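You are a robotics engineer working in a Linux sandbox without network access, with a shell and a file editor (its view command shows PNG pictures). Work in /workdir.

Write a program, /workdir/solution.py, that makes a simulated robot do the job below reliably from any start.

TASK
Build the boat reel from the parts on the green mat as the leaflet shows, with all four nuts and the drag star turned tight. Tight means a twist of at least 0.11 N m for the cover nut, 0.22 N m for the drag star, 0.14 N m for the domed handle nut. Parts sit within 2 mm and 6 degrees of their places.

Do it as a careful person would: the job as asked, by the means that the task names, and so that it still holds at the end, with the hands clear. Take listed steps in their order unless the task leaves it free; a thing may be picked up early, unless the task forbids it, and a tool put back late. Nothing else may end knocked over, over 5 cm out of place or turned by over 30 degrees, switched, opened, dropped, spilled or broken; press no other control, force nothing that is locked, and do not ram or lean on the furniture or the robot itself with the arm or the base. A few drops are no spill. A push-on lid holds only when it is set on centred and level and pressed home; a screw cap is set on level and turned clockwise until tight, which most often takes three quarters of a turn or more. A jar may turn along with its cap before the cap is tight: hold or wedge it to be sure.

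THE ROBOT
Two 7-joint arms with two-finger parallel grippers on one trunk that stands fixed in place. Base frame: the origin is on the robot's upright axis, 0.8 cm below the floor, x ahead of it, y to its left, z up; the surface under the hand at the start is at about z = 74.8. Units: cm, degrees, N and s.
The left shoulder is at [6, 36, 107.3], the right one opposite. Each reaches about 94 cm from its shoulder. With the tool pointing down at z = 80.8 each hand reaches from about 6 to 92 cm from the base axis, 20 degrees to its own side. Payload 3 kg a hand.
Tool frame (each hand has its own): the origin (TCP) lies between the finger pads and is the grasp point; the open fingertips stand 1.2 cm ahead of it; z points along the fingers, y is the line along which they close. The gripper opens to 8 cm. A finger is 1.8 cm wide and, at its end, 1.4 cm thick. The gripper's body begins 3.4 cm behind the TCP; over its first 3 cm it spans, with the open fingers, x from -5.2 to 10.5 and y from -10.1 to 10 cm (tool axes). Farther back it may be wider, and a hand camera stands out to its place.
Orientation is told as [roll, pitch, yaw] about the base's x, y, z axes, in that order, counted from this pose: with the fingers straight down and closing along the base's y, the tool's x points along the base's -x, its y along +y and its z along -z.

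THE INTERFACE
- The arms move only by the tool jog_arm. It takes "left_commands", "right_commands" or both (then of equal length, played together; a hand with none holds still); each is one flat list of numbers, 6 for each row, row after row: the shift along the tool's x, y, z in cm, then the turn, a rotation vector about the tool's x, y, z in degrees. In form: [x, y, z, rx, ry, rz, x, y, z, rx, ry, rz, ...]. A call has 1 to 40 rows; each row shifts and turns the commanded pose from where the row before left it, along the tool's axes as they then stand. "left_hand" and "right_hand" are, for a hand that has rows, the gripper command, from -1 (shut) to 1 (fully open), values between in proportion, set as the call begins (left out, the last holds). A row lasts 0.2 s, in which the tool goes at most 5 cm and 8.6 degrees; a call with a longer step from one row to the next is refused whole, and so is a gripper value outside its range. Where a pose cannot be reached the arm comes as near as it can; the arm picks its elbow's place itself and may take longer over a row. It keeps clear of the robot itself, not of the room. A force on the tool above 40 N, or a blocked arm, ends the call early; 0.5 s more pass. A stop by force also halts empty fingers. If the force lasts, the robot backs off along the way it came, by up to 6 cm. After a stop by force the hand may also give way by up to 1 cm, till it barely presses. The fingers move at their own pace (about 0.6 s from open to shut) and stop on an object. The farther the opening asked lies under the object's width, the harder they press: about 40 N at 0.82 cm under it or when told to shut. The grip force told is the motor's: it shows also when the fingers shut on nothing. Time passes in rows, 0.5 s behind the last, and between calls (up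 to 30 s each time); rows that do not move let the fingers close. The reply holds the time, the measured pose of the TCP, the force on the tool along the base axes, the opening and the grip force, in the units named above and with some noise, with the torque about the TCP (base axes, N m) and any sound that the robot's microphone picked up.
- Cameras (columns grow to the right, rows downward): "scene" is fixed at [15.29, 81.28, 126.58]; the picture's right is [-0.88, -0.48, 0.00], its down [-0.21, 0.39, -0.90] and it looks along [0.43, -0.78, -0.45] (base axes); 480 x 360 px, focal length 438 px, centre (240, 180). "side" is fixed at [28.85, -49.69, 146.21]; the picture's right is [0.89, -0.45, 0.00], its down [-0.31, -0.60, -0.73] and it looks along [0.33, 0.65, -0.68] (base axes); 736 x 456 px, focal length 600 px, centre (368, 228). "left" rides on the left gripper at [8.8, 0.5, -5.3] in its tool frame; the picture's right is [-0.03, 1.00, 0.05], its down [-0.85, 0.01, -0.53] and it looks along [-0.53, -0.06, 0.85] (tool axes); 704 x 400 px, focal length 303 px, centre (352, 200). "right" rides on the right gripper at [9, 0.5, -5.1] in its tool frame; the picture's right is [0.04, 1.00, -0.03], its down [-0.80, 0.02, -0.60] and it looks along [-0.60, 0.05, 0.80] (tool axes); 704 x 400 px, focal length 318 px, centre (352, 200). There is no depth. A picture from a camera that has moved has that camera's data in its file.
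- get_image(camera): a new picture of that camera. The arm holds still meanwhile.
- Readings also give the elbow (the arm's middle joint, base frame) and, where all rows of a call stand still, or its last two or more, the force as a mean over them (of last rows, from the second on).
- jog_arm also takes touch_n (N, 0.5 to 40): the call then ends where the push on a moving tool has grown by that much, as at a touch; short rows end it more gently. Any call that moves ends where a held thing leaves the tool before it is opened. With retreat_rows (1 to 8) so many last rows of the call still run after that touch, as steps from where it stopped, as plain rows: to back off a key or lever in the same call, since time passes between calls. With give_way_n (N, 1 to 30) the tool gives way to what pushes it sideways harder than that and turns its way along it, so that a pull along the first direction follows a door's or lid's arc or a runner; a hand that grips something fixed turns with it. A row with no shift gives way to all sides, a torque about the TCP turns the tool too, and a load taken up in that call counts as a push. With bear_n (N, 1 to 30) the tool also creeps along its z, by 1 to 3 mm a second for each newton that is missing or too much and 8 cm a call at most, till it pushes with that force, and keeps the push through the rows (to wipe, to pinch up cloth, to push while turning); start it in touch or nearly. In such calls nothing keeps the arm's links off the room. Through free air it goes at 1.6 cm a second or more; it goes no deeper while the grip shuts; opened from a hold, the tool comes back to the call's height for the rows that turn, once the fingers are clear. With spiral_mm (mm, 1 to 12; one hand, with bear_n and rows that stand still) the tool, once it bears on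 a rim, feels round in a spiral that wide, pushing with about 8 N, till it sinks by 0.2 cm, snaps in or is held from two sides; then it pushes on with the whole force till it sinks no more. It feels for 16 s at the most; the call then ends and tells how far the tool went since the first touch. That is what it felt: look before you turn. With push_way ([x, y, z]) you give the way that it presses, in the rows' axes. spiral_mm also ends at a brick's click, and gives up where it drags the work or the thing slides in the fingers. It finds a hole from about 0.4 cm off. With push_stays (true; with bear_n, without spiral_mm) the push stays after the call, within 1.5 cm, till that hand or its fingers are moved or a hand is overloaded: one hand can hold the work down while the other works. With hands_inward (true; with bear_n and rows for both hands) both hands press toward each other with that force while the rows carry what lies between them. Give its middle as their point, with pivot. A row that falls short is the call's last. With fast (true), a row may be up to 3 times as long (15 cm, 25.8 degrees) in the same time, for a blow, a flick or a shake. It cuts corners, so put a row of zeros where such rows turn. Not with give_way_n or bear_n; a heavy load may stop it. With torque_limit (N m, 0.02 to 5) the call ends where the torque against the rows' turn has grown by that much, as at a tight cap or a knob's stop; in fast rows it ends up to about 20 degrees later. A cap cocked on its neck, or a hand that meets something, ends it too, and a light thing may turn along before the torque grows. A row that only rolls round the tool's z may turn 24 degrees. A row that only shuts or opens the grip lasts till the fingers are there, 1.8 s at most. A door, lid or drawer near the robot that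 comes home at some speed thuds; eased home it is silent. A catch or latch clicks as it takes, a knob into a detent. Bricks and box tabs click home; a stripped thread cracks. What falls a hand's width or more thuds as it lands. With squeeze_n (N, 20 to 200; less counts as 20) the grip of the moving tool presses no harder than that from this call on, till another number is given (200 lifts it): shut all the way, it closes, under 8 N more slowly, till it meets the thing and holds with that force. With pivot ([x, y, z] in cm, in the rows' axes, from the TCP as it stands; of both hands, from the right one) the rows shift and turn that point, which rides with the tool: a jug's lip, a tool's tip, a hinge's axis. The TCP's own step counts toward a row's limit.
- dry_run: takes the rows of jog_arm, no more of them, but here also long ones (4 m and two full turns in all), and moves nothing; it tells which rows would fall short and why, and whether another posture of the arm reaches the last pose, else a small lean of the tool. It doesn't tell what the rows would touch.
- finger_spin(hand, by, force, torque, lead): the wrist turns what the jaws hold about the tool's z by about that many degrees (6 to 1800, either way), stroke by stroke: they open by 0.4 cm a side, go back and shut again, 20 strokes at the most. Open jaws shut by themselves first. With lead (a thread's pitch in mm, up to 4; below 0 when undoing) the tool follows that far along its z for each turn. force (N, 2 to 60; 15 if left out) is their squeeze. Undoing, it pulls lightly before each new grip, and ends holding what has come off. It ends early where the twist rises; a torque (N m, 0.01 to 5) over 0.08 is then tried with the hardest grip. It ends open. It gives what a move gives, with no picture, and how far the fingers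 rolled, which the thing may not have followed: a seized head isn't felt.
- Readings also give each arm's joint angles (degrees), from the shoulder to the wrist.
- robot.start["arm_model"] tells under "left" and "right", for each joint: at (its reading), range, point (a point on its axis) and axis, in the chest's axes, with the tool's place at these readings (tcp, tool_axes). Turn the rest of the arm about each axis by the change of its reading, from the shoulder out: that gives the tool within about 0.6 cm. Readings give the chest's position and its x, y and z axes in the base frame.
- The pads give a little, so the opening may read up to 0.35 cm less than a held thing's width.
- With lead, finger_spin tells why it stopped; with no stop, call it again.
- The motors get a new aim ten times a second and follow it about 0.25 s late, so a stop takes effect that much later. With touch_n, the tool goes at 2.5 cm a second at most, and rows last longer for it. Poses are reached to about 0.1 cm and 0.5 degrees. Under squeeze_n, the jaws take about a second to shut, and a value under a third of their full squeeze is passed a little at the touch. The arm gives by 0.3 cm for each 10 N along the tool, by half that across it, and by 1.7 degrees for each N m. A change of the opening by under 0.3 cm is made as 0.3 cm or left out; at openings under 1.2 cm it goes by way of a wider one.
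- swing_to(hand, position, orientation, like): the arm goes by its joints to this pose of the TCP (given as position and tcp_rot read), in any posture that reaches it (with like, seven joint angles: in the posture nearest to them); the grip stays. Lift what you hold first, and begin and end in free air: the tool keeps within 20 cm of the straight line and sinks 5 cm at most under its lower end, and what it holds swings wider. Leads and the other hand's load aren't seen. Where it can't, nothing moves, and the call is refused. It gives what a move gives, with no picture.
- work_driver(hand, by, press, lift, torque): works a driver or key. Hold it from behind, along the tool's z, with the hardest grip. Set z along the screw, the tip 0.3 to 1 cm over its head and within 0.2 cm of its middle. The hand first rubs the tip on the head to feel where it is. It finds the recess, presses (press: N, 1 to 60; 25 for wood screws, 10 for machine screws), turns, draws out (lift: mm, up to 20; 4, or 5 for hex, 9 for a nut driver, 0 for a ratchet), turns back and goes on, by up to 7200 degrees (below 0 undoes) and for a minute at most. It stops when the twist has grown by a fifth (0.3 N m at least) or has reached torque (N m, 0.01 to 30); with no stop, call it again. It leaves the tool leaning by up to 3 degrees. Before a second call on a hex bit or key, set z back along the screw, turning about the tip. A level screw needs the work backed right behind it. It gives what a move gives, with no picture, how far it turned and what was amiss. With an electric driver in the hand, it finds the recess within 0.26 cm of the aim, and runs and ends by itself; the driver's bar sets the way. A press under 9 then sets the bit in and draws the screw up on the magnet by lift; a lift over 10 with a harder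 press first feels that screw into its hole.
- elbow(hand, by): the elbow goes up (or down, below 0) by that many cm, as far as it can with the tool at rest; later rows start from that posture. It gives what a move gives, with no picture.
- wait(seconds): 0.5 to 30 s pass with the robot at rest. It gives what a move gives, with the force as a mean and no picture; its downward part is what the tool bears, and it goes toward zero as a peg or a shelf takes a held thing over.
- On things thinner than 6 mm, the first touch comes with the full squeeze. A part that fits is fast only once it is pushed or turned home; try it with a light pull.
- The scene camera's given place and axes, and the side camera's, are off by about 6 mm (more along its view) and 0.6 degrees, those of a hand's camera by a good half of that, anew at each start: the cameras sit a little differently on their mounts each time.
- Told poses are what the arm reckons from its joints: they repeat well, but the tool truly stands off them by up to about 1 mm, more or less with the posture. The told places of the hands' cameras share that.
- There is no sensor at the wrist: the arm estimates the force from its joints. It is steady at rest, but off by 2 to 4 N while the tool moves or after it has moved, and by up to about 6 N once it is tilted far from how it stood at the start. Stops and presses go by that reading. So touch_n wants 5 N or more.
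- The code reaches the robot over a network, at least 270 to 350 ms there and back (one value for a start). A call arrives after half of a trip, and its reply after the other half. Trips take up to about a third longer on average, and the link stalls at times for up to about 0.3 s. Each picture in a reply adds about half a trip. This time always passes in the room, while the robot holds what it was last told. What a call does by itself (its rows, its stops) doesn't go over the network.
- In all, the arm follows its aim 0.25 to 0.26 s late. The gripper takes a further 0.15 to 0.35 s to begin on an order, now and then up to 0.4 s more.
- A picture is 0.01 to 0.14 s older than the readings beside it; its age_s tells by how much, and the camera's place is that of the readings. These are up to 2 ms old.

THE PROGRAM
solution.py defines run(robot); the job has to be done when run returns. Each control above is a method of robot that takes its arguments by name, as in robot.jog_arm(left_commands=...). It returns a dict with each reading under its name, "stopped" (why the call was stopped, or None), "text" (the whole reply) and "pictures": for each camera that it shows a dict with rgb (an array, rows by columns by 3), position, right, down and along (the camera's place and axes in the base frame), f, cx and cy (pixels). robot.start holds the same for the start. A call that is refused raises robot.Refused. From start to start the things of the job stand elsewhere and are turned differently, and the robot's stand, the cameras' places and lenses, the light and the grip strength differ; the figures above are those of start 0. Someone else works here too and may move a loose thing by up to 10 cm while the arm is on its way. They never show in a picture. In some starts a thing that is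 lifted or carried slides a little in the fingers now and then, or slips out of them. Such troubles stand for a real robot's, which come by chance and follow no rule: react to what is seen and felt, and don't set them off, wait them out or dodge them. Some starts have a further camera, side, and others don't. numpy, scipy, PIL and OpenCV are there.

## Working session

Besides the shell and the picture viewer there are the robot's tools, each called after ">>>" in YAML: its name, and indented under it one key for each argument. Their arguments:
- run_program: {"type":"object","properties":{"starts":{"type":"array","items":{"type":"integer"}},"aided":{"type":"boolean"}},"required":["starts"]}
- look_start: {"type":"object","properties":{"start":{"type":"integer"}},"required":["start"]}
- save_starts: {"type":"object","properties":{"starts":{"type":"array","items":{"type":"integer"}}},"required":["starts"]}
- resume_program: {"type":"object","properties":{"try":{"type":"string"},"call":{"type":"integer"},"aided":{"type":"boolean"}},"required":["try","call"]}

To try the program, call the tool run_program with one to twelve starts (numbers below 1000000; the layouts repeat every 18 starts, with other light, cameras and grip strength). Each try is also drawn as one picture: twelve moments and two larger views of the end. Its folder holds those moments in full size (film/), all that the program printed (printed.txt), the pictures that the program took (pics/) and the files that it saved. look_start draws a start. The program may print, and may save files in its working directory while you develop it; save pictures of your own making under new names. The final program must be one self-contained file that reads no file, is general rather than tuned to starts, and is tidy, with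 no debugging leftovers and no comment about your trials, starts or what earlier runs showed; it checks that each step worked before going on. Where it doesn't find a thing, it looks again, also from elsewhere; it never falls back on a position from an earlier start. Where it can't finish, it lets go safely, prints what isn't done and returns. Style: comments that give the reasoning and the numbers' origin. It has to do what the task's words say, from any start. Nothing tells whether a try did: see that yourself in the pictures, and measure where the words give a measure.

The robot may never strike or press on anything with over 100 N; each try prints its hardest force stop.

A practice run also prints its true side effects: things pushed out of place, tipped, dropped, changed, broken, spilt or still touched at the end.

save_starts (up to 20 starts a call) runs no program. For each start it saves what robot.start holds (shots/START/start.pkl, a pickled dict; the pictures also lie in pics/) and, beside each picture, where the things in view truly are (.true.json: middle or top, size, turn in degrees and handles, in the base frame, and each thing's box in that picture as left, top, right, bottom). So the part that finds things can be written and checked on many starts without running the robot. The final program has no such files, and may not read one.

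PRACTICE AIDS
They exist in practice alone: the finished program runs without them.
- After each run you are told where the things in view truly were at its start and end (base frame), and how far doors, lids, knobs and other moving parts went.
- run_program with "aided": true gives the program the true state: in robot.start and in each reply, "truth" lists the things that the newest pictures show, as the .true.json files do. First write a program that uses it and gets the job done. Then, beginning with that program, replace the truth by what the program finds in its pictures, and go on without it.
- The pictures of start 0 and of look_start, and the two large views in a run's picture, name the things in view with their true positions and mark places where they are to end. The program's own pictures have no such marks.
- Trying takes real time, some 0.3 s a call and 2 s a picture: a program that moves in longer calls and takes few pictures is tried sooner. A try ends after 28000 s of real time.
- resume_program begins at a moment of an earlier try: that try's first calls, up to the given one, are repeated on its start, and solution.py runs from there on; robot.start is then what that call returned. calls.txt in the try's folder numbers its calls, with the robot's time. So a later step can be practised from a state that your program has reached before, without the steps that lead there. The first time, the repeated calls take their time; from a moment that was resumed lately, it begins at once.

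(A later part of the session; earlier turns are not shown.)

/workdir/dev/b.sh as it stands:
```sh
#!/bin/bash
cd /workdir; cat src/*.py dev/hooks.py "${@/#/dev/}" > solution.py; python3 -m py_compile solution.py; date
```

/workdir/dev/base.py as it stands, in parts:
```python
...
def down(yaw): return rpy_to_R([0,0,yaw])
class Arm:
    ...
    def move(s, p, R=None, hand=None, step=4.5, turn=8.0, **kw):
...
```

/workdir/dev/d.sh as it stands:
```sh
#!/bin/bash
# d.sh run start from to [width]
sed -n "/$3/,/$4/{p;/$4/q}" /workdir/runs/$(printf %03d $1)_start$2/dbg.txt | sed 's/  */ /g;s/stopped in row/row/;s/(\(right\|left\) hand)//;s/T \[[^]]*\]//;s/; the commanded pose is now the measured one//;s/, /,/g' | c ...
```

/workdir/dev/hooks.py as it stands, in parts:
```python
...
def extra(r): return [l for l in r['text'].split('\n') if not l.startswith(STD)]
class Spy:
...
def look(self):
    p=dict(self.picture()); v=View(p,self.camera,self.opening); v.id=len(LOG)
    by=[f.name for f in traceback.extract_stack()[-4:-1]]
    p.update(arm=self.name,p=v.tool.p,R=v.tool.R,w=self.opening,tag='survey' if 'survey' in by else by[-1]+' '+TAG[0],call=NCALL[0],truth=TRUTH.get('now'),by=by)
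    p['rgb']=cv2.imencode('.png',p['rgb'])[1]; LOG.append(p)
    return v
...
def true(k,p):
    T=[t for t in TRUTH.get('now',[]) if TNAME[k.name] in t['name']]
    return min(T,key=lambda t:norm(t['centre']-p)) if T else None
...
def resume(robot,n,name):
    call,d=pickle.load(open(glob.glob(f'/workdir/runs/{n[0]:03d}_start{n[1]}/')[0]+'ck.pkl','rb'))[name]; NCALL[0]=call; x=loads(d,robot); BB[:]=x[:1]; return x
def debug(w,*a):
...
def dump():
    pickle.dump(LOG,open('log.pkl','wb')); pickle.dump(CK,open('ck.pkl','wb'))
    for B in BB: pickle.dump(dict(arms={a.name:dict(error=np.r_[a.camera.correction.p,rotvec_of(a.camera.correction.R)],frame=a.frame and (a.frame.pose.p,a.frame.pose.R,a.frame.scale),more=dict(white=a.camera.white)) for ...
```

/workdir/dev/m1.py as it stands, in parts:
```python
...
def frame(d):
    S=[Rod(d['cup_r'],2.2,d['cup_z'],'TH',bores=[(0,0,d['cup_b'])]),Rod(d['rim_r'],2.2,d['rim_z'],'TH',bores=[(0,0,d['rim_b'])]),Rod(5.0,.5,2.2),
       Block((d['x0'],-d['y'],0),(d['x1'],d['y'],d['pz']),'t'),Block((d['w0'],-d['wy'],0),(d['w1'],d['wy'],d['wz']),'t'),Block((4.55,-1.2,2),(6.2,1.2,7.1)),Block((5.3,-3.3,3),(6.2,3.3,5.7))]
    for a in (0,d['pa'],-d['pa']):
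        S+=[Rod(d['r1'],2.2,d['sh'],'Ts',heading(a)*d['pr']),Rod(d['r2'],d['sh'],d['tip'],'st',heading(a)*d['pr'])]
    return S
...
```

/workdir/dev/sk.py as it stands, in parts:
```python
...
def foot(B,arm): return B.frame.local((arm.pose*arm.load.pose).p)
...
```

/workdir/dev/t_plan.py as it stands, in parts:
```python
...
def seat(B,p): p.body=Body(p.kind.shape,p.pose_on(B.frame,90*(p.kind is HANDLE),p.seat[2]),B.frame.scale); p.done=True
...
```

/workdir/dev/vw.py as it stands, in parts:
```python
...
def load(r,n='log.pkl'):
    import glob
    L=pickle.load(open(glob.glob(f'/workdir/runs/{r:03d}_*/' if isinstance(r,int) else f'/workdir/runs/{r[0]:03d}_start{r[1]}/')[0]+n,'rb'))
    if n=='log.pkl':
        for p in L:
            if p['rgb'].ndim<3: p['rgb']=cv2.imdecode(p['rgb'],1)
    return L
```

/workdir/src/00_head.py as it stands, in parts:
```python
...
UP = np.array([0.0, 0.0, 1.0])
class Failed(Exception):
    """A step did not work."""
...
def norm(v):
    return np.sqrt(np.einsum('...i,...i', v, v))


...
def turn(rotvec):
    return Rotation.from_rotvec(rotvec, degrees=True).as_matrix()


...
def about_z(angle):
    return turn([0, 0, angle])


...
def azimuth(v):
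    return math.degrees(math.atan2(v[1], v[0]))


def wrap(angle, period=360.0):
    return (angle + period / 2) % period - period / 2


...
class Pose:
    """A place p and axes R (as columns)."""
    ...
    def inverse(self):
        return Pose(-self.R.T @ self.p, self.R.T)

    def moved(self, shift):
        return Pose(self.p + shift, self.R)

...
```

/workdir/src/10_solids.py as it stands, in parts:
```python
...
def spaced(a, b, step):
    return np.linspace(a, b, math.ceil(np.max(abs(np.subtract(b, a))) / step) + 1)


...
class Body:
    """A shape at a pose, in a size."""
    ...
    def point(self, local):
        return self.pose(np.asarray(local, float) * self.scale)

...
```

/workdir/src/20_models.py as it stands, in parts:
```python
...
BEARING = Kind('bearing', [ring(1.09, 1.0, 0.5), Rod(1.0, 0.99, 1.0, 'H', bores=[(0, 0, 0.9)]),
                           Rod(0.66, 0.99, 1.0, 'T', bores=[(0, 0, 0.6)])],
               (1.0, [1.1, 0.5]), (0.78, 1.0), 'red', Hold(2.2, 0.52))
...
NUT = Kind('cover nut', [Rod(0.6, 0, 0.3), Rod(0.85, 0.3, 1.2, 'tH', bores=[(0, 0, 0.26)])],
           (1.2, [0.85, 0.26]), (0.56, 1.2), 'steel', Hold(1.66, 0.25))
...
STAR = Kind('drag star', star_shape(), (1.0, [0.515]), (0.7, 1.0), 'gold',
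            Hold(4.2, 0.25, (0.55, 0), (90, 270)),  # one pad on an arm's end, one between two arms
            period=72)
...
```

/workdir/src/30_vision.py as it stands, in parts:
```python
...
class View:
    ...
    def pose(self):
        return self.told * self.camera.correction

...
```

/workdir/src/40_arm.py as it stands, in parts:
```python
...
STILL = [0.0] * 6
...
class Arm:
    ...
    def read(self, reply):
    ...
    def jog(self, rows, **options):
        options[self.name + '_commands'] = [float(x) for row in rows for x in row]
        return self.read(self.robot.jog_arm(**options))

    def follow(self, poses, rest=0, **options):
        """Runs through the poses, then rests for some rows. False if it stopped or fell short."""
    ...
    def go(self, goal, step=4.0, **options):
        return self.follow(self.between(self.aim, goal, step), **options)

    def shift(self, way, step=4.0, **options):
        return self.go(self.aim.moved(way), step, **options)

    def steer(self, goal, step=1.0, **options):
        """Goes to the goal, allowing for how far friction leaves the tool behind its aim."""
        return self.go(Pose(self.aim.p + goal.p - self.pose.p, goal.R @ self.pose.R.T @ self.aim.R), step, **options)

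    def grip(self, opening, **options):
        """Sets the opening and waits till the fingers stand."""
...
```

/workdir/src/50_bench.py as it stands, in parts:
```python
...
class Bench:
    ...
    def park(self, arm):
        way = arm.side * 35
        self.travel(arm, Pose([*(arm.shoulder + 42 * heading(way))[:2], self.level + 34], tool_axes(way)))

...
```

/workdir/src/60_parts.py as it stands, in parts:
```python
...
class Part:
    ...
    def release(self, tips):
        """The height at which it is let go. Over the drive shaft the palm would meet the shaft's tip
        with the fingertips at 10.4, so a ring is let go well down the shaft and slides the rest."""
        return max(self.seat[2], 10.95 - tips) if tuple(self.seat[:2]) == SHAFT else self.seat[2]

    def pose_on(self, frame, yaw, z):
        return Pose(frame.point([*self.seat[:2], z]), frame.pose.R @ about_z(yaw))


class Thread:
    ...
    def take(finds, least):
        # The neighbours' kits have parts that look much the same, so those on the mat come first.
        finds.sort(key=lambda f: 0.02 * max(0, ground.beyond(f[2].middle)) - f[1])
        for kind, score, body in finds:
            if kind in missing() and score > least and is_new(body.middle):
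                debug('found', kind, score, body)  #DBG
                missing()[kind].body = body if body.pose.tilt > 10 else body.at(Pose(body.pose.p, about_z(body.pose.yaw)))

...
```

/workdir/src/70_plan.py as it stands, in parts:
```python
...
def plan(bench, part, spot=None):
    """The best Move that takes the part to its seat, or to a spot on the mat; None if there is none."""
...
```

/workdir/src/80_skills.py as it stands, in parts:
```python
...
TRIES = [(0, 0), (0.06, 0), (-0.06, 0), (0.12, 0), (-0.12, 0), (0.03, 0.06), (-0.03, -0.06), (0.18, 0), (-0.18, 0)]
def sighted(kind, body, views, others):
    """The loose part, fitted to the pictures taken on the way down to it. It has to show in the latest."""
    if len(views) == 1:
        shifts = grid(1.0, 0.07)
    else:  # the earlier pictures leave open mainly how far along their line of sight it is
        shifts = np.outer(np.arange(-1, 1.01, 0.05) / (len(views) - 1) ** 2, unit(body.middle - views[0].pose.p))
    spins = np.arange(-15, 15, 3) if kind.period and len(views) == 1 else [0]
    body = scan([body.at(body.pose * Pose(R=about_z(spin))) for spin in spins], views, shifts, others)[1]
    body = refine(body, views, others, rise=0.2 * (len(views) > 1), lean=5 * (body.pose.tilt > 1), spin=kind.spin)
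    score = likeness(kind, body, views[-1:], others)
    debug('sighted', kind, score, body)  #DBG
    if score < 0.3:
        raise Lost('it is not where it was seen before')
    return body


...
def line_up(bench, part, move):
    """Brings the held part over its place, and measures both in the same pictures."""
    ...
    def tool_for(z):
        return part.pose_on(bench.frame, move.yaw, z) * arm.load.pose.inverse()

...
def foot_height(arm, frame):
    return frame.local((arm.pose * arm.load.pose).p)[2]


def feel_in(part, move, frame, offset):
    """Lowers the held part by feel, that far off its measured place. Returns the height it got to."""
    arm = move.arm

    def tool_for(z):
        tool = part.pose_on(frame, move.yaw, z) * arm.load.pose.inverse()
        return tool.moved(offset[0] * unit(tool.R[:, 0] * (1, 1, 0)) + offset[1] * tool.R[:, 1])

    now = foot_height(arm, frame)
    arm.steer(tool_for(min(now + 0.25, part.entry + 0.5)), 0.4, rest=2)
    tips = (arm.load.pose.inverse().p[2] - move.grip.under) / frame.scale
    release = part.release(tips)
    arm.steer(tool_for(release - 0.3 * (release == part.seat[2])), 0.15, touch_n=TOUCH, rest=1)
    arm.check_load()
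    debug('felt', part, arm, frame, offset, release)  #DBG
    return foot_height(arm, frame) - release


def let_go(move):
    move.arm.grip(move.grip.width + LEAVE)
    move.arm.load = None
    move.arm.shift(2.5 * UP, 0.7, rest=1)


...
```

>>> resume_program:
  try: "017_start21"
  call: 67
  aided: true

```text
start 21: the program ran to its end; ended at 231 s after 50 calls; force stops 0; side effects: the hand isn't clear of boat bearing; picture: runs/018_start21/film.png
truly, at the start (base frame, cm): red sealed bearing middle [58.9, 17.6, 73.6], turned 10.0 degrees; boat reel spool middle [54.8, 5.2, 76.6], turned 123.0 degrees; gear bridge middle [46.4, 19.9, 76.7], turned 51.0 degrees; pinion gear middle [59.4, 12.5, 73.8], turned -115.0 degrees; dark ratchet wheel middle [67.7, -29.0, 75.2], turned -88.0 degrees; brass drive gear middle [41.4, -19.1, 73.6], turned -164.0 degrees; carbon drag disc middle [60.0, -29.3, 75.1], turned -88.0 degrees; pressure plate middle [67.7, 7.3, 73.5], turned -116.0 degrees; gear cover middle [68.6, 17.0, 74.9], turned -106.0 degrees; white spacer sleeve middle [52.4, -9.6, 73.9], turned -73.0 degrees; twin grip handle middle [45.4, -6.3, 74.5], turned -113.0 degrees; cover nut middle [47.5, -16.5, 73.7], turned -67.0 degrees; cover nut middle [51.5, -24.8, 73.7], turned -65.0 degrees; cover nut middle [51.5, -3.1, 73.7], turned 62.0 degrees; drag star middle [70.4, -10.2, 73.6], turned -68.0 degrees; domed handle nut middle [46.7, -26.4, 73.8], turned 10.0 degrees
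truly, at the end (base frame, cm): red sealed bearing middle [61.9, -1.6, 75.9], turned 19.0 degrees; boat reel spool middle [54.8, 5.2, 76.6], turned 123.0 degrees; gear bridge middle [46.4, 19.9, 76.7], turned 51.0 degrees; pinion gear middle [59.4, 12.5, 73.8], turned -115.0 degrees; dark ratchet wheel middle [67.7, -29.0, 75.2], turned -88.0 degrees; brass drive gear middle [41.4, -19.1, 73.6], turned -164.0 degrees; carbon drag disc middle [60.0, -29.3, 75.1], turned -88.0 degrees; pressure plate middle [67.7, 7.3, 73.5], turned -116.0 degrees; gear cover middle [68.6, 17.0, 74.9], turned -106.0 degrees; white spacer sleeve middle [52.4, -9.6, 73.9], turned -73.0 degrees; twin grip handle middle [45.4, -6.3, 74.5], turned -113.0 degrees; cover nut middle [47.5, -16.5, 73.7], turned -67.0 degrees; cover nut middle [51.5, -24.8, 73.7], turned -65.0 degrees; cover nut middle [51.5, -3.1, 73.7], turned 62.0 degrees; drag star middle [70.4, -10.2, 73.6], turned -68.0 degrees; domed handle nut middle [46.7, -26.4, 73.8], turned 10.0 degrees
(0, 0) [ 0.04 -0.04  2.6 ] [75.7, 76.7] 2 [-0.8  0.1 -0.3]
(0.05, 0) [ 0.03 -0.01  2.64] [75.7, 76.8] 2 [-0.3 -0.2  0.5]
(-0.05, 0) [0.03 0.03 2.65] [75.7, 76.8] 2 [-0.2 -0.6  1.4]
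(0, 0.05) [-0.02  0.02  2.62] [75.7, 76.8] 3 [-0.4  0.1 -0.5]
(0, -0.05) [ 0.01 -0.07  2.53] [75.6, 76.7] 3 [ 0.2 -0.5  0.2]
(0.1, 0) [0.14 0.02 2.66] [75.7, 76.8] 4 [-0.2 -0.6  1.5]
(-0.1, 0) [-0.06 -0.02  2.59] [75.6, 76.8] 3 [1.  0.2 2. ]
(0, 0.1) [-0.03  0.15  2.69] [75.7, 76.9] 3 [-0.8 -0.1  0.8]
(0, -0.1) [-0.   -0.1   2.56] [75.6, 76.7] 3 [ 0.7  0.9 -1.2]
(0.2, 0) [0.18 0.02 2.69] [75.7, 76.9] 4 [0.6 0.1 0.6]
(0, 0.2) [0.01 0.21 2.7 ] [75.7, 76.9] 4 [-0.9 -1.2 -0.3]
(0, 0) [-0.03 -0.07  2.5 ] [75.5, 76.7] 4 [0.9 0.3 0.4]
6 [-0.03 -0.07  2.5 ] [75.5, 76.7] 4 [-0.7 -0.5  4.2]
9 [-0.03 -0.07  2.5 ] [75.5, 76.7] 4 [-2.7 -1.8  8.6]
12 [-0.03 -0.06  2.5 ] [75.5, 76.7] 4 [-4.6 -2.9 12.7]
16 [-0.03 -0.07  2.48] [75.5, 76.7] 5 [-6.4 -4.  16.6]
20 [ 0.01 -0.    2.21] [75.4, 76.4] 0 [-5.9 -4.3 19.8]
25 [ 0.02 -0.    2.21] [75.4, 76.4] 0 [-8.  -5.5 24.4]
[ 0.02 -0.    2.21] [75.4, 76.4] 0 [-0.8 -0.6  0.9]
```

```bash
cd /workdir; cat > dev/e10.py <<'EOF'
def run(robot):
    robot=Spy(robot)
    B,m,F=resume(robot,(17,21),'bearing in'); p=B.parts[0]; arm=m.arm
    def T(z,o): t=p.pose_on(F,m.yaw,z)*arm.load.pose.inverse(); return t.moved(t.R@(*o,0))
    def st(): arm.look(); t=true(BEARING,arm.pose.p); return (arm.pose.p-T(0,(0,0)).p)@arm.pose.R/F.scale,t['foot_top_z'],t['tilt'],arm.force
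    def peck(o):
        arm.follow([T(3.4,o),T(3.4,o),T(3.2,o),T(3.0,o)],rest=1)
        arm.steer(T(2.0,o),.1,touch_n=6,rest=1); print('peck',o,*st())
    def spiral(n,mm):
        t=robot.last['time_s']; r=arm.jog([STILL]*5,bear_n=n,spiral_mm=mm); arm.aim=arm.pose; print(' spiral',n,mm,*st(),round(r['time_s']-t),extra(r)[-1][30:70])
    def regrip():
        arm.grip(3); arm.steer(T(2.3,(0,0)),rest=2); arm.grip(0); print(' pull',arm.shift(.9*UP,.1,touch_n=5),*st())
    arm.look(); spiral(20,2); regrip()
    for o in [(0,0),(.03,0),(-.03,0),(.08,0),(-.08,0),(0,.08),(.15,0),(-.15,0)]:
        peck(o)
        if foot_height(arm,F)>2.42: spiral(20,2)
        regrip()
EOF
dev/b.sh e10.py
```

```text
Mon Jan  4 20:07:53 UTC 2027
```

>>> resume_program:
  try: "017_start21"
  call: 67
  aided: true

```text
start 21: the program crashed; ended at 154 s after 1 calls; force stops 0; side effects: boat bearing is still touched; picture: runs/019_start21/film.png
truly, at the start (base frame, cm): red sealed bearing middle [58.9, 17.6, 73.6], turned 10.0 degrees; boat reel spool middle [54.8, 5.2, 76.6], turned 123.0 degrees; gear bridge middle [46.4, 19.9, 76.7], turned 51.0 degrees; pinion gear middle [59.4, 12.5, 73.8], turned -115.0 degrees; dark ratchet wheel middle [67.7, -29.0, 75.2], turned -88.0 degrees; brass drive gear middle [41.4, -19.1, 73.6], turned -164.0 degrees; carbon drag disc middle [60.0, -29.3, 75.1], turned -88.0 degrees; pressure plate middle [67.7, 7.3, 73.5], turned -116.0 degrees; gear cover middle [68.6, 17.0, 74.9], turned -106.0 degrees; white spacer sleeve middle [52.4, -9.6, 73.9], turned -73.0 degrees; twin grip handle middle [45.4, -6.3, 74.5], turned -113.0 degrees; cover nut middle [47.5, -16.5, 73.7], turned -67.0 degrees; cover nut middle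 [51.5, -24.8, 73.7], turned -65.0 degrees; cover nut middle [51.5, -3.1, 73.7], turned 62.0 degrees; drag star middle [70.4, -10.2, 73.6], turned -68.0 degrees; domed handle nut middle [46.7, -26.4, 73.8], turned 10.0 degrees
truly, at the end (base frame, cm): red sealed bearing middle [62.0, -1.6, 76.2], turned 22.0 degrees; boat reel spool middle [54.8, 5.2, 76.6], turned 123.0 degrees; gear bridge middle [46.4, 19.9, 76.7], turned 51.0 degrees; pinion gear middle [59.4, 12.5, 73.8], turned -115.0 degrees; dark ratchet wheel middle [67.7, -29.0, 75.2], turned -88.0 degrees; brass drive gear middle [41.4, -19.1, 73.6], turned -164.0 degrees; carbon drag disc middle [60.0, -29.3, 75.1], turned -88.0 degrees; pressure plate middle [67.7, 7.3, 73.5], turned -116.0 degrees; gear cover middle [68.6, 17.0, 74.9], turned -106.0 degrees; white spacer sleeve middle [52.4, -9.6, 73.9], turned -73.0 degrees; twin grip handle middle [45.4, -6.3, 74.5], turned -113.0 degrees; cover nut middle [47.5, -16.5, 73.7], turned -67.0 degrees; cover nut middle [51.5, -24.8, 73.7], turned -65.0 degrees; cover nut middle [51.5, -3.1, 73.7], turned 62.0 degrees; drag star middle [70.4, -10.2, 73.6], turned -68.0 degrees; domed handle nut middle [46.7, -26.4, 73.8], turned 10.0 degrees
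Traceback (most recent call last):
  File "solution.py", line 1650, in run
    arm.look(); spiral(20,2); regrip()
                ~~~~~~^^^^^^
  File "solution.py", line 1647, in spiral
    t=robot.last['time_s']; r=arm.jog([STILL]*5,bear_n=n,spiral_mm=mm); arm.aim=arm.pose; print(' spiral',n,mm,*st(),round(r['time_s']-t),extra(r)[-1][30:70])
      ~~~~~~~~~~^^^^^^^^^^
KeyError: 'time_s'
```

```bash
cd /workdir; sed -i "s/t=robot.last\['time_s'\]; /t=arm.jog([STILL])['time_s']; /" dev/e10.py; dev/b.sh e10.py
```

```text
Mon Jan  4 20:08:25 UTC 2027
```

>>> resume_program:
  try: "017_start21"
  call: 67
  aided: true

```text
start 21: the program ran to its end; ended at 377 s after 102 calls; force stops 0; side effects: the hand isn't clear of boat bearing; picture: runs/020_start21/film.png
truly, at the start (base frame, cm): red sealed bearing middle [58.9, 17.6, 73.6], turned 10.0 degrees; boat reel spool middle [54.8, 5.2, 76.6], turned 123.0 degrees; gear bridge middle [46.4, 19.9, 76.7], turned 51.0 degrees; pinion gear middle [59.4, 12.5, 73.8], turned -115.0 degrees; dark ratchet wheel middle [67.7, -29.0, 75.2], turned -88.0 degrees; brass drive gear middle [41.4, -19.1, 73.6], turned -164.0 degrees; carbon drag disc middle [60.0, -29.3, 75.1], turned -88.0 degrees; pressure plate middle [67.7, 7.3, 73.5], turned -116.0 degrees; gear cover middle [68.6, 17.0, 74.9], turned -106.0 degrees; white spacer sleeve middle [52.4, -9.6, 73.9], turned -73.0 degrees; twin grip handle middle [45.4, -6.3, 74.5], turned -113.0 degrees; cover nut middle [47.5, -16.5, 73.7], turned -67.0 degrees; cover nut middle [51.5, -24.8, 73.7], turned -65.0 degrees; cover nut middle [51.5, -3.1, 73.7], turned 62.0 degrees; drag star middle [70.4, -10.2, 73.6], turned -68.0 degrees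; domed handle nut middle [46.7, -26.4, 73.8], turned 10.0 degrees
truly, at the end (base frame, cm): red sealed bearing middle [62.0, -1.6, 75.9], turned 15.0 degrees; boat reel spool middle [54.8, 5.2, 76.6], turned 123.0 degrees; gear bridge middle [46.4, 19.9, 76.7], turned 51.0 degrees; pinion gear middle [59.4, 12.5, 73.8], turned -115.0 degrees; dark ratchet wheel middle [67.7, -29.0, 75.2], turned -88.0 degrees; brass drive gear middle [41.4, -19.1, 73.6], turned -164.0 degrees; carbon drag disc middle [60.0, -29.3, 75.1], turned -88.0 degrees; pressure plate middle [67.7, 7.3, 73.5], turned -116.0 degrees; gear cover middle [68.6, 17.0, 74.9], turned -106.0 degrees; white spacer sleeve middle [52.4, -9.6, 73.9], turned -73.0 degrees; twin grip handle middle [45.4, -6.3, 74.5], turned -113.0 degrees; cover nut middle [47.5, -16.5, 73.7], turned -67.0 degrees; cover nut middle [51.5, -24.8, 73.7], turned -65.0 degrees; cover nut middle [51.5, -3.1, 73.7], turned 62.0 degrees; drag star middle [70.4, -10.2, 73.6], turned -68.0 degrees; domed handle nut middle [46.7, -26.4, 73.8], turned 10.0 degrees
 spiral 20 2 [-0.02 -0.01 -2.29] [75.4, 76.4] 0 [-0.8  1.3  2.1] 6  it sank and bears again, or is held fro
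 pull False [ 0.01 -0.   -2.29] [75.4, 76.4] 0 [-1.  -0.1  0.8]
peck (0, 0) [ 0.04 -0.02 -2.52] [75.6, 76.6] 3 [-7.1 -4.2 -3.2]
 spiral 20 2 [ 0.02  0.   -2.24] [75.4, 76.4] 0 [-3.  -0.8 -2.9] 8  it sank and bears again, or is held fro
 pull False [-0.06 -0.   -2.28] [75.4, 76.4] 0 [-0.1 -0.8  0.4]
peck (0.03, 0) [ 0.07  0.   -2.63] [75.3, 77.1] 17 [-0.3 -0.5  1.1]
 spiral 20 2 [ 0.02 -0.01 -2.48] [75.4, 76.7] 8 [ 1.5 -1.1  0.6] 9  it sank and bears again, or is held fro
 pull False [-0.01 -0.03 -2.27] [75.4, 76.7] 8 [-1.5 -1.1 -0.1]
peck (-0.03, 0) [-0.09  0.05 -2.54] [75.3, 77.2] 21 [-1.1  0.2  0.5]
 spiral 20 2 [ 0.   -0.02 -2.3 ] [75.4, 76.7] 7 [ 0.3  0.7 -1.8] 13  it sank and bears again, or is held fro
 pull False [ 0.01 -0.02 -2.3 ] [75.4, 76.7] 7 [ 0.1  0.8 -0.1]
peck (0.08, 0) [ 0.06 -0.01 -2.56] [75.2, 77.3] 22 [0.3 0.7 1. ]
 spiral 20 2 [-0.04  0.   -2.21] [75.4, 76.5] 2 [-1.3 -0.8  1. ] 10  it sank and bears again, or is held fro
 pull False [-0.03 -0.01 -2.26] [75.4, 76.5] 2 [-0.8 -0.2  0.2]
peck (-0.08, 0) [-0.06 -0.03 -2.62] [75.3, 77.2] 21 [ 0.7 -0.4  0.4]
 spiral 20 2 [-0.05  0.01 -2.21] [75.4, 76.4] 0 [-2.2 -6.   9.3] 17 first touch: [-0.1, -0.05, -0.37]
 pull False [-0.1  -0.03 -2.25] [75.4, 76.4] 1 [ 3.9  0.8 -1.4]
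peck (0, 0.08) [ 0.01  0.08 -2.75] [75.2, 77.4] 26 [ 1.4 -1.6  1.2]
 spiral 20 2 [-0.04 -0.01 -2.4 ] [75.4, 76.7] 8 [ 0.6 -0.3  5.2] 17 first touch: [0.15, -0.04, -0.36]
 pull False [ 0.13 -0.02 -1.85] [75.4, 76.7] 8 [-1.2 -0.1 -0.2]
peck (0.15, 0) [ 0.15 -0.04 -1.87] [75.4, 76.7] 8 [ 10.9   6.3 -23.3]
 pull True [-0.12 -0.03 -4.42] [75.4, 76.7] 8 [ 0.4 -0.8 -0.5]
peck (-0.15, 0) [-0.16  0.02 -3.05] [75.4, 76.7] 7 [0.2 0.1 0.8]
 spiral 20 2 [ 0.16  0.28 -2.77] [75.4, 76.4] 1 [-1.7  2.5  4.5] 17 first touch: [-0.41, -0.07, -0.23]
 pull False [ 0.15 -0.02 -2.  ] [75.4, 76.4] 1 [-2.3  2.2  0.6]
```

```bash
cd /workdir; python3 - <<'EOF'
def sub(f,a,b):
    s=open(f).read(); assert a in s,(f,a); open(f,'w').write(s.replace(a,b,1))
f='src/80_skills.py'
sub(f,"    if score < 0.3:","    if score < (0.35 if len(views) == 1 else 0.15):  # from close by, teeth and knurls blur a rim")
sub(f,"""    now = foot_height(arm, frame)
    arm.steer(tool_for(min(now + 0.25, part.entry + 0.5)), 0.4, rest=2)
""","""    # The joints' friction holds the hand off its aim by the way it last went, so that way is down.
    above = min(foot_height(arm, frame) + 0.3, part.entry + 0.5)
    arm.follow([arm.corrected(tool_for(above + rise)) for rise in (0.4, 0.4, 0.2, 0)], rest=1)
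""")
sub('src/40_arm.py','''    def steer(self, goal, step=1.0, **options):
        """Goes to the goal, allowing for how far friction leaves the tool behind its aim."""
        return self.go(Pose(self.aim.p + goal.p - self.pose.p, goal.R @ self.pose.R.T @ self.aim.R), step, **options)
''','''    def corrected(self, goal):
        """The aim for a goal, allowing for how far friction leaves the tool behind its aim."""
        return Pose(self.aim.p + goal.p - self.pose.p, goal.R @ self.pose.R.T @ self.aim.R)

    def steer(self, goal, step=1.0, **options):
        return self.go(self.corrected(goal), step, **options)
''')
sub('src/60_parts.py',"        return max(self.seat[2], 10.95 - tips) if","        return max(self.seat[2], 10.95 - tips) if")
EOF
cat > src/85_screwing.py <<'EOF'
# ---------------------------------------------------------------- screwing

class Screwing:
    """Turns a part down its thread in strokes of the wrist. Angles count clockwise from where a stroke begins."""

    def __init__(self, part, move, frame):
        self.part, self.move, self.arm = part, move, move.arm
        self.foot = Pose((self.arm.pose * self.arm.load.pose).p, frame.pose.R @ about_z(move.yaw))
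        self.grasp = self.arm.load.pose.inverse()
        self.lowest = frame.point(part.seat)[2]
        self.angle = self.turned = 0.0

    def arc(self, end, lead=0.0):
        """Tool poses from the present angle to another, sinking by lead for each turn."""
        # A row may turn 24 degrees if it only rolls the tool, else 8.6.
        rolls = norm(self.grasp.p[:2]) + norm(self.grasp.R[:2, 2]) < 1e-6
        return [self.foot * Pose((self.angle - angle) / 360 * lead * UP, about_z(-angle)) * self.grasp
                for angle in spaced(self.angle, end, 22 if rolls else 8)]

    def stroke(self, end, **options):
        """Turns the part till the stroke ends or is stopped; returns how far the hand turned."""
        pitch, before = self.part.thread.pitch, self.arm.pose.R
        self.arm.follow(self.arc(end, pitch), **options)
        by = wrap(-azimuth((self.arm.pose.R @ before.T)[:, 0]) - 140) + 140
        self.angle, self.turned = self.angle + by, self.turned + by
        self.foot.p[2] = max(self.foot.p[2] - pitch * by / 360, self.lowest)
        return by

    def centre(self):
        """Shut on a part that has taken its thread, the hand is drawn onto the thread's axis along its closing line."""
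        across = self.arm.pose.R[:, 1]
        shift = across * (((self.arm.pose * self.grasp.inverse()).p - self.foot.p) @ across)  #DBG
        debug('  centre', shift, round(self.angle), round(self.turned))  #DBG
        self.foot.p += 0.7 * across * (((self.arm.pose * self.grasp.inverse()).p - self.foot.p) @ across)

    def regrip(self):
        """Lets go, turns back as far as the part's shape allows, and grips again."""
        grip, kind = self.move.grip, self.part.kind
        self.centre()
        self.arm.grip(2 * (kind.radius + norm(grip.hold.at)) + 0.7)
        self.arm.load, self.grasp = None, grip.pose
        back = (self.angle + 5) % kind.period - 5 if kind.period else 0.0
        self.arm.follow(self.arc(back))
        self.angle = back
        self.arm.grip(0)
        self.centre()


EOF
cat > dev/e11.py <<'EOF'
def screw_on(B,p,m):
    arm=m.arm; F=line_up(B,p,m)
    def st(): arm.look(); t=true(p.kind,arm.pose.p); return t['foot_top_z'][0],t['yaw'],t['tilt']
    for o in TRIES:
        feel_in(p,m,F,o); z=foot_height(arm,F)
        S=Screwing(p,m,F); S.foot.p[2]-=.1; a=S.stroke(m.stroke)
        held=not arm.shift(.5*UP,.1,touch_n=6); print(p.kind.name,o,'z %.2f'%z,round(a),held,'z %.2f'%foot_height(arm,F),st())
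        if held: break
        arm.follow([q.moved(.5*UP) for q in S.arc(0)])
    else: raise Failed('no thread')
    L=[]; lim=1.4*p.thread.torque
    while S.turned<7000 and not(len(L)>1 and max(L[-2:])<15):
        S.regrip(); L.append(round(S.stroke(m.stroke,torque_limit=lim)))
        if p.kind is not NUT and len(L)%5==0: print(round(S.turned),st(),'%.2f'%S.foot.p[2])
    print(L,round(S.turned),st(),'%.2f'%S.foot.p[2])
    debug('checkpoint',B,p.kind.name+' tight',m,F,S)
    if p.kind is not STAR: S.regrip(); S.stroke(40); print('slip',st())
    p.body=Body(p.kind.shape,p.pose_on(B.frame,m.yaw-S.angle,p.seat[2]),F.scale)
    let_go(m); arm.shift(5*UP,rest=2); debug('placed',B,p,[arm.look()])
def run(robot):
    robot=Spy(robot); B,=resume(robot,(17,18),9)
    for row in ([.2,0,0,0,0,22],[.05,0,0,0,0,22],[0,0,0,2,0,22],[0,0,0,.3,0,22]):
        try: B.active.jog([row]); B.active.aim=B.active.aim*Pose(row[:3],turn(row[3:])); print(row,'ok')
        except robot.Refused as e: print(row,str(e)[:60])
    try:
        for i,p in list(enumerate(B.parts))[9:]:
            debug('checkpoint',B,i)
            m=plan(B,p); debug('move',p,m); take(B,p,m); (screw_on if p.thread else place)(B,p,m); p.done=True
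        B.park(B.active)
    finally: dump()
EOF
dev/b.sh e11.py
```

```text
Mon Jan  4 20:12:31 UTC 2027
```

>>> resume_program:
  try: "017_start18"
  call: 260
  aided: true

```text
start 18: the program ran to its end; ended at 1779 s after 587 calls; force stops 0; side effects: none; picture: runs/021_start18/film.png
truly, at the start (base frame, cm): red sealed bearing middle [80.1, 13.3, 75.3], turned 154.0 degrees; boat reel spool middle [66.8, 32.7, 78.5], turned -80.0 degrees; gear bridge middle [41.9, 32.4, 78.5], turned 74.0 degrees; pinion gear middle [47.6, 15.3, 75.6], turned 95.0 degrees; dark ratchet wheel middle [77.2, -10.2, 77.0], turned -80.0 degrees; brass drive gear middle [46.5, 20.3, 75.3], turned 69.0 degrees; carbon drag disc middle [69.3, -11.6, 76.9], turned -80.0 degrees; pressure plate middle [58.5, -4.1, 75.3], turned -13.0 degrees; gear cover middle [63.9, 43.8, 76.7], turned -6.0 degrees; white spacer sleeve middle [76.7, 19.1, 75.7], turned -49.0 degrees; twin grip handle middle [57.0, 28.3, 76.3], turned 164.0 degrees; cover nut middle [46.9, -5.4, 75.4], turned -128.0 degrees; cover nut middle [55.2, 2.7, 75.4], turned 72.0 degrees; cover nut middle [53.8, 20.4, 75.4], turned 71.0 degrees; drag star middle [46.3, 8.8, 75.3], turned 173.0 degrees; domed handle nut middle [52.2, -14.0, 75.6], turned -11.0 degrees
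truly, at the end (base frame, cm): red sealed bearing middle [63.7, 14.0, 77.7], turned 77.0 degrees; boat reel spool middle [63.7, 14.1, 81.1], turned -126.0 degrees; gear bridge middle [63.7, 14.1, 86.2], turned -79.0 degrees; pinion gear middle [63.7, 14.1, 83.8], turned -57.0 degrees; dark ratchet wheel middle [61.1, 13.6, 83.2], turned -5.0 degrees; brass drive gear middle [61.1, 13.6, 83.9], turned 38.0 degrees; carbon drag disc middle [61.1, 13.6, 84.5], turned 28.0 degrees; pressure plate middle [61.1, 13.6, 85.0], turned 34.0 degrees; gear cover middle [63.7, 14.1, 84.9], turned -80.0 degrees; white spacer sleeve middle [61.1, 13.6, 86.3], turned 50.0 degrees; twin grip handle middle [61.1, 13.6, 90.0], turned 100.0 degrees; cover nut middle [67.9, 14.9, 86.2], turned -3.0 degrees; cover nut middle [61.2, 17.5, 86.2], turned -60.0 degrees; cover nut middle [62.6, 9.9, 86.2], turned -65.0 degrees; drag star middle [60.9, 13.5, 87.8], turned -142.0 degrees; domed handle nut middle [61.1, 13.6, 89.8], turned 72.0 degrees
[0.2, 0, 0, 0, 0, 22] row 1 steps farther than a row can; nothing moved
[0.05, 0, 0, 0, 0, 22] ok
[0, 0, 0, 2, 0, 22] ok
[0, 0, 0, 0.3, 0, 22] ok
cover nut (0, 0) z 11.04 260 True z 10.97 (86.0, -150.0, 0)
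[260, 260, 37, 50, 175, 260, 260, 7, 95, 260, 46, 7, 13] 1990 (85.6, 16.0, 0) 85.70
slip (85.6, -3.0, 0)
cover nut (0, 0) z 11.00 130 True z 10.96 (86.0, -81.0, 0)
[100, 130, 91, 130, 130, 130, 91, 44, 130, 37, 53, 130, 130, 130, 130, 130, 36, 8, 6] 1898 (85.6, -40.0, 0) 85.71
slip (85.6, -60.0, 0)
cover nut (0, 0) z 11.05 130 True z 11.00 (86.0, -73.0, 0)
[34, 42, 25, 21, 130, 130, 130, 46, 131, 130, 38, 130, 45, 130, 130, 18, 130, 109, 130, 70, 30, 68, 4, 3] 1985 (85.6, -55.0, 0) 85.69
slip (85.6, -65.0, 0)
drag star (0, 0) z 12.64 260 True z 12.58 (87.6, 146.0, 0)
1196 (87.4, -69.0, 0) 87.31
[216, 216, 55, 233, 216, 216, 214, 6, 2] 1634 (87.3, -142.0, 0) 87.31
handle nut (0, 0) z 14.42 260 True z 14.34 (89.4, -107.0, 0)
912 (89.3, -40.0, 0) 89.25
1896 (89.1, 82.0, 0) 89.13
[62, 260, 260, 25, 45, 54, 260, 260, 260, 149, 1, 5] 1901 (89.1, 88.0, 0) 89.13
slip (89.1, 72.0, 0)
```

View /workdir/runs/021_start18/film.png

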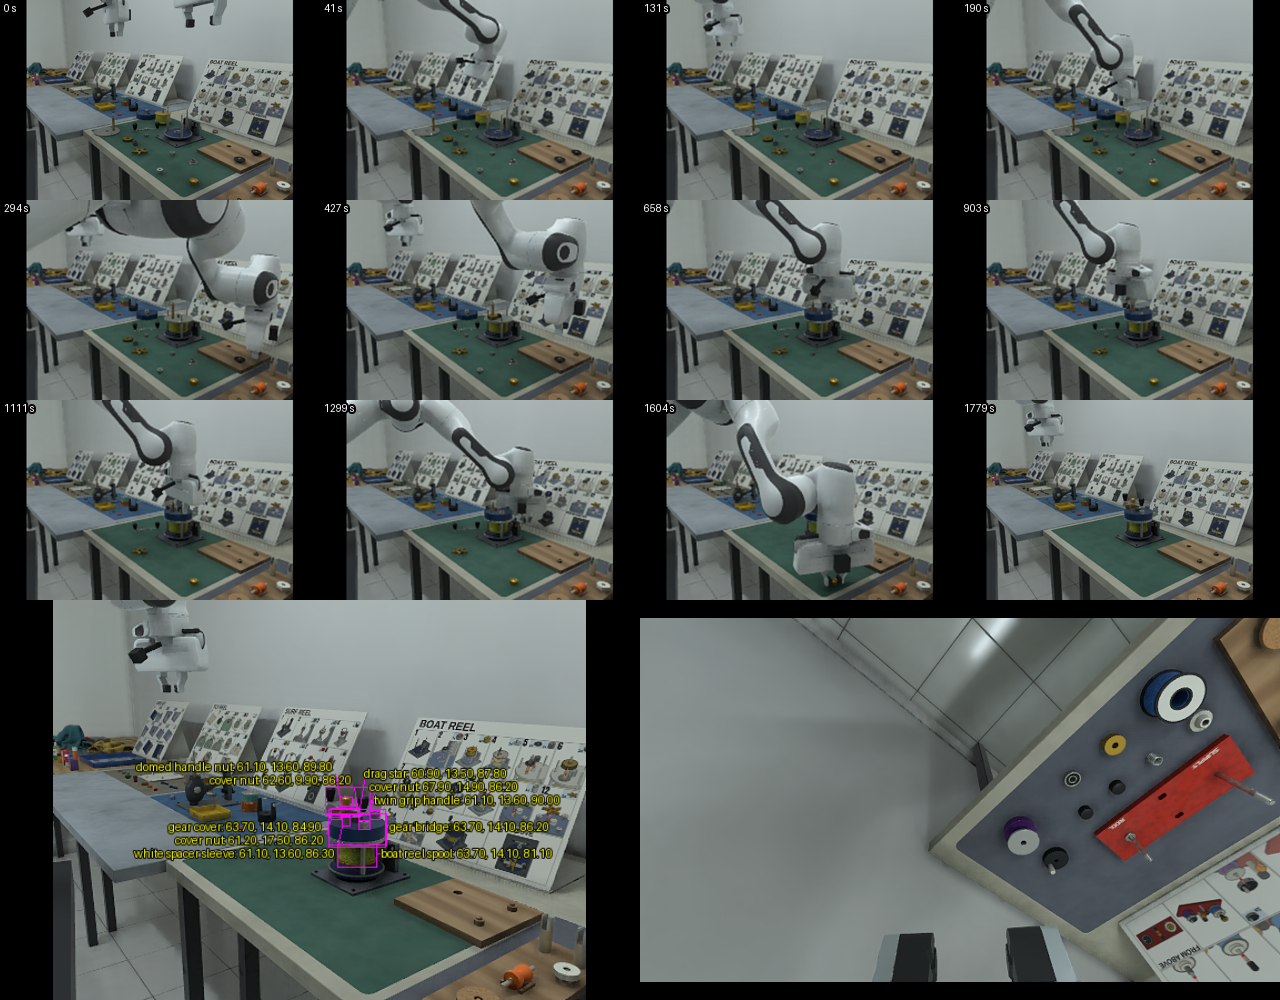

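```bash
cd /workdir; grep -v "^  \[\|centre\| in [0-9]" runs/021_start18/dbg.txt | sed 's/  */ /g' | sed -n '1,14p;/MOVE spacer/,$p' | sed 's/\[[0-9][0-9]\.[^]]*\] //' | cut -c1-150; grep centre runs/021_start18/dbg.txt | sed -n '1,10p;66,80p' | sed 's/  */ /g;s/centre//' | tr '\n' ';'; grep -c heard runs/021_start18/dbg.txt
```

```text
CHECKPOINT 9 264 336s
MOVE cover nut ('left', 'cost 4.7 tilt 0 rake 0.0 yaw 57 stroke 260')
 sighted 0 cover nut 0.89 t0 err [-0.07 -0.04 0.08] t0
 sighted 1 cover nut 0.80 t0 err [-0.04 -0.03 0.11] t0
 sighted 2 cover nut 0.63 t0 err [-0.01 -0.02 0.15] t0
 gripped 3 cover nut 0.75 w -0.15 load [ 0.04 -0.01 0.06] err [-0.01 0.06 0.15] t0
 held 4 cover nut 0.74 [ 0. 0. -0.] t0 free [ 0.26 0.01 -0.13] [ 0.43 0.54 -0. ] err [0.04 0.11 0.11] t0
 held 5 cover nut 0.78 [ 0. 0. -0.] t0 free [ 0.26 0.01 -0.13] [ 0.18 0.77 -0. ] err [0.07 0.07 0.14] t0
 frame [-0.04 -0.02 0.13] -0.25
 felt cover nut (0, 0) [ 0.03 -0. 11.04] release 10.60
CHECKPOINT cover nut tight 351 549s
 placed 9 cover nut [-0.1 -0.05 0.21] ['0.87'] err [ 0.06 0.05 -0.03] t0
CHECKPOINT 10 361 580s
MOVE cover nut ('left', 'cost 6.0 tilt 0 rake 0.0 yaw 322 stroke 130')
MOVE spacer sleeve ('left', 'cost 9.6 tilt 6 rake 0.0 yaw 327 stroke 0')
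 sighted 30 spacer sleeve 0.85 t0 err [ 0.02 -0.02 0.04] t0
 sighted 31 spacer sleeve 0.85 t0 err [ 0.02 -0.02 0.04] t0
 sighted 32 spacer sleeve 0.84 t0 err [ 0.01 -0.04 0.01] t0
 gripped 33 spacer sleeve 0.66 w -0.12 load [-0.08 -0. 0.06] err [-0.05 -0.02 0.11] t0
 held 34 spacer sleeve 0.48 [0.01 0. 0. ] t0 free [-0.18 -0. 0.1 ] [-0.07 -0.63 -0.01] err [0.07 0.01 0.02] t0
 held 35 spacer sleeve 0.59 [-0. -0.01 -0. ] t0 free [-0.15 -0. 0.06] [-0.15 -0.84 -0.02] err [0.13 0. 0.08] t0
 frame [-0.01 -0.05 0.1 ] 0.02
 felt spacer sleeve (0, 0) [ 0.02 -0.04 10.47] release 10.50
 placed 36 spacer sleeve [-0.03 -0.03 0.09] ['0.74', '0.76'] err [ 0.07 0.06 -0.03] t0
CHECKPOINT 13 660 1222s
MOVE drag star ('left', 'cost 4.5 tilt 0 rake 0.0 yaw 322 stroke 260')
 sighted 38 drag star 0.75 t0 err [0.2 0.02 0.04] t0
 sighted 39 drag star 0.71 t0 err [0.23 0.02 0.09] t0
 sighted 40 drag star 0.70 t0 err [0.25 0.03 0.12] t0
 gripped 41 drag star 0.67 w 0.18 load [-0.01 -0.06 0.03] err [ 0.23 -0.06 0.12] t0
 held 42 drag star 0.64 [ 0.02 -0.02 -0. ] t0 free [-0.16 -0.03 0.1 ] [ 0.31 -0.93 0.15] err [-0.19 -0.09 0.06] t0
 held 43 drag star 0.63 [-0. -0. -0.] t0 free [-0.08 -0.02 0.04] [ 0.47 -0.51 0.07] err [-0.08 -0.07 -0. ] t0
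 frame [-0.06 -0.03 0.13] 0.03
 felt drag star (0, 0) [ 0.07 0.05 12.64] release 12.20
CHECKPOINT drag star tight 727 1626s
 placed 47 drag star [-0.18 0.01 0.18] ['0.49'] err [ 0.27 0.16 -0.13] t0
CHECKPOINT 14 731 1633s
MOVE handle ('left', 'cost 5.5 tilt 0 rake 0.0 yaw -90 stroke 0')
 sighted 48 handle 0.82 t0 err [0.09 0.01 0.08] t0
 sighted 49 handle 0.79 t0 err [0.1 0.01 0. ] t0
 sighted 50 handle 0.64 t0 err [0.1 0.01 0.01] t0
 gripped 51 handle 0.67 w -0.09 load [-0.02 0. 0.01] err [0.16 0.04 0.11] t1
 held 52 handle 0.59 [0.01 0. 0. ] t0 free [ 0.08 0.01 -0.07] [-0.8 0.02 0.16] err [ 0.07 -0. 0.07] t1
 held 53 handle 0.61 [ 0. 0.01 -0. ] t0 free [ 0.07 0.03 -0.07] [-0.49 0.02 0.19] err [ 0.07 -0.1 0.09] t1
 frame [-0.03 -0.08 0.13] -0.02
 felt handle (0, 0) [ 0.01 0. 13.45] release 13.40
 placed 54 handle [-0.02 -0.02 0.2 ] ['0.67', '0.77'] err [ 0.07 0.06 -0.12] t0
CHECKPOINT 15 753 1666s
MOVE handle nut ('left', 'cost 5.2 tilt 0 rake 0.0 yaw 52 stroke 260')
 sighted 56 handle nut 0.83 [ 52.25 -14.04 74.93] t0 err [ 0.05 -0.04 0.13] t0
 sighted 57 handle nut 0.77 [ 52.25 -14.04 74.91] t0 err [ 0.05 -0.04 0.11] t0
 sighted 58 handle nut 0.71 [ 52.25 -14.04 74.91] t0 err [ 0.05 -0.04 0.11] t0
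 gripped 59 handle nut 0.57 w -0.12 load [0.06 0.01 0.07] err [ 0.04 -0.03 0.11] t0
 held 60 handle nut 0.53 [ 0. -0.02 0. ] t0 free [-0.15 -0.02 0.06] [-1.2 -1.08 0. ] err [0.03 0.08 0.06] t0
 held 61 handle nut 0.49 [-0.02 0.03 -0. ] t0 free [ 0.08 0.03 -0.05] [-0.6 -0.09 0. ] err [0.06 0.09 0.04] t0
 frame [-0.04 -0.03 0.15] 0.01
 felt handle nut (0, 0) [ 0.03 0.06 14.42] release 14.00
CHECKPOINT handle nut tight 836 2004s
 placed 67 handle nut [-0.15 -0.02 0.34] ['0.75'] err [ 0.07 0.06 -0.12] t0
  [ 0. 0.01 -0. ] 260 260;  [ 0.01 -0. -0. ] 0 260;  [-0. -0.01 -0. ] 260 521;  [-0.01 0. 0. ] 0 521;  [-0. -0.01 -0. ] 260 781;  [-0.03 0.01 0. ] 0 781;  [-0.01 0.01 0. ] 37 818;  [ 0.03 -0.01 0. ] 0 818;  [ 0.01 -0.03 0. ] 50 868;  [ 0.01 -0. -0. ] 0 868;  [-0. -0. 0.] 0 1891;  [0. 0. 0.] 6 1898;  [-0. -0. 0.] 0 1898;  [-0. 0. -0.] 130 130;  [-0. -0. -0.] 0 130;  [0. 0.01 0. ] 34 164;  [-0. -0.04 -0. ] 0 164;  [-0. -0. 0.] 42 206;  [-0. -0.01 -0. ] 0 206;  [0. 0. 0.] 25 232;  [-0. -0.01 0. ] 0 232;  [-0. -0. 0.] 21 252;  [0. 0.02 0. ] 0 252;  [-0.01 0.01 -0. ] 130 382;  [-0. -0.01 -0. ] 0 382;0
```

```bash
cd /workdir; for d in runs/017_* runs/016_* runs/010_* runs/021*; do echo $d $(stat -c %y $d/pics/001_*.png | cut -c12-19) $(ls -t --full-time $d/pics | sed -n 2p | awk '{print substr($7,1,8)}') $(stat -c %y $d/film.png | cut -c12-19) $(stat -c %w $d | cut -c12-19); done; grep CHECKPOINT runs/017_start21/dbg.txt | tail -1; dev/d.sh 21 18 "felt cover nut" "\[295" 130 | grep -v centre; sed -n '288,296p' runs/021_start18/calls.txt | tr '\n' ';'
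```

```text
runs/017_start18 00:00:00 00:00:00 00:00:00 19:47:46
runs/017_start21 00:00:00 00:00:00 00:00:00 19:47:44
runs/016_start18 00:00:00 00:00:00 00:00:00 18:49:02
runs/016_start19 00:00:00 00:00:00 00:00:00 18:49:02
runs/016_start20 00:00:00 00:00:00 00:00:00 18:49:08
runs/016_start21 00:00:00 00:00:00 00:00:00 18:48:18
runs/016_start22 00:00:00 00:00:00 00:00:00 18:49:05
runs/016_start23 00:00:00 00:00:00 00:00:00 18:47:59
runs/016_start24 00:00:00 00:00:00 00:00:00 18:48:35
runs/016_start25 00:00:00 00:00:00 00:00:00 18:47:50
runs/016_start26 00:00:00 00:00:00 00:00:00 18:47:50
runs/010_start10 00:00:00 00:00:00 00:00:00 17:51:50
runs/010_start14 00:00:00 00:00:00 00:00:00 17:51:45
runs/010_start16 00:00:00 00:00:00 00:00:00 17:51:39
runs/021_start18 00:00:00 00:00:00 20:13:03
CHECKPOINT 9 343 904s
 felt cover nut (0,0) [ 0.03 -0. 11.04] release 10.60
 [283] l [67.88,14.94,87.58] [0.0,0.0,167.7] F [-0.9,-0.1,2.7]  w 1.51 40.2 
 [284] l {'touch_n': 6} [67.88,14.94,87.58] [0.0,0.0,167.8] F [-1.0,-0.3,0.0]  w 1.51 40.5 row 5 : TOUCH
 [286] l {'left_hand': -0.4} [67.87,14.93,87.58] [0.0,0.0,167.8] F [-0.4,-0.8,0.3]  w 2.41 0.1 
 [287] l [67.99,14.95,87.46] [0.2,-0.1,68.6] F [-1.0,-0.6,-1.3]  w 2.41 0.1 
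 [288] l {'left_hand': -1.0} [67.98,14.97,87.46] [0.2,-0.2,68.1] F [-0.6,-0.5,-1.4]  w 1.53 39.8 
 [289] l [67.98,14.97,87.46] [0.2,-0.2,68.1] F [-0.4,-0.3,-1.4]  w 1.53 39.4 
 [290] l {'torque_limit': 0.15} [67.85,14.93,87.38] [-0.1,-0.1,167.8] F [-5.1,-2.7,-1.7]  w 1.53 40.4 
 [291] l {'left_hand': -0.4} [67.85,14.93,87.38] [0.0,-0.1,167.7] F [-0.9,-1.1,-1.3]  w 2.44 0.1 
 [292] l [67.93,14.86,87.42] [0.2,0.0,68.5] F [-0.4,0.2,-1.8]  w 2.44 0.0 
 [293] l {'left_hand': -1.0} [67.94,14.91,87.41] [0.2,-0.1,68.2] F [-0.4,0.5,-0.4]  w 1.53 40.5 
 [294] l [67.94,14.91,87.41] [0.1,-0.1,68.2] F [-0.5,0.5,-0.5]  w 1.53 39.7 
 [295] l {'torque_limit': 0.15} [67.92,14.91,87.36] [-0.2,0.0,167.9] F [-0.4,-1.9,-0.6]  w 1.55 40.0 
288 632.0 s jog_arm;289 635.5 s jog_arm;290 637.9 s jog_arm;291 641.3 s jog_arm;292 643.4 s jog_arm;293 644.5 s jog_arm;294 648.1 s jog_arm;295 650.1 s jog_arm;296 653.5 s jog_arm;stat: cannot statx 'runs/021_start18/pics/001_*.png': No such file or directory
```

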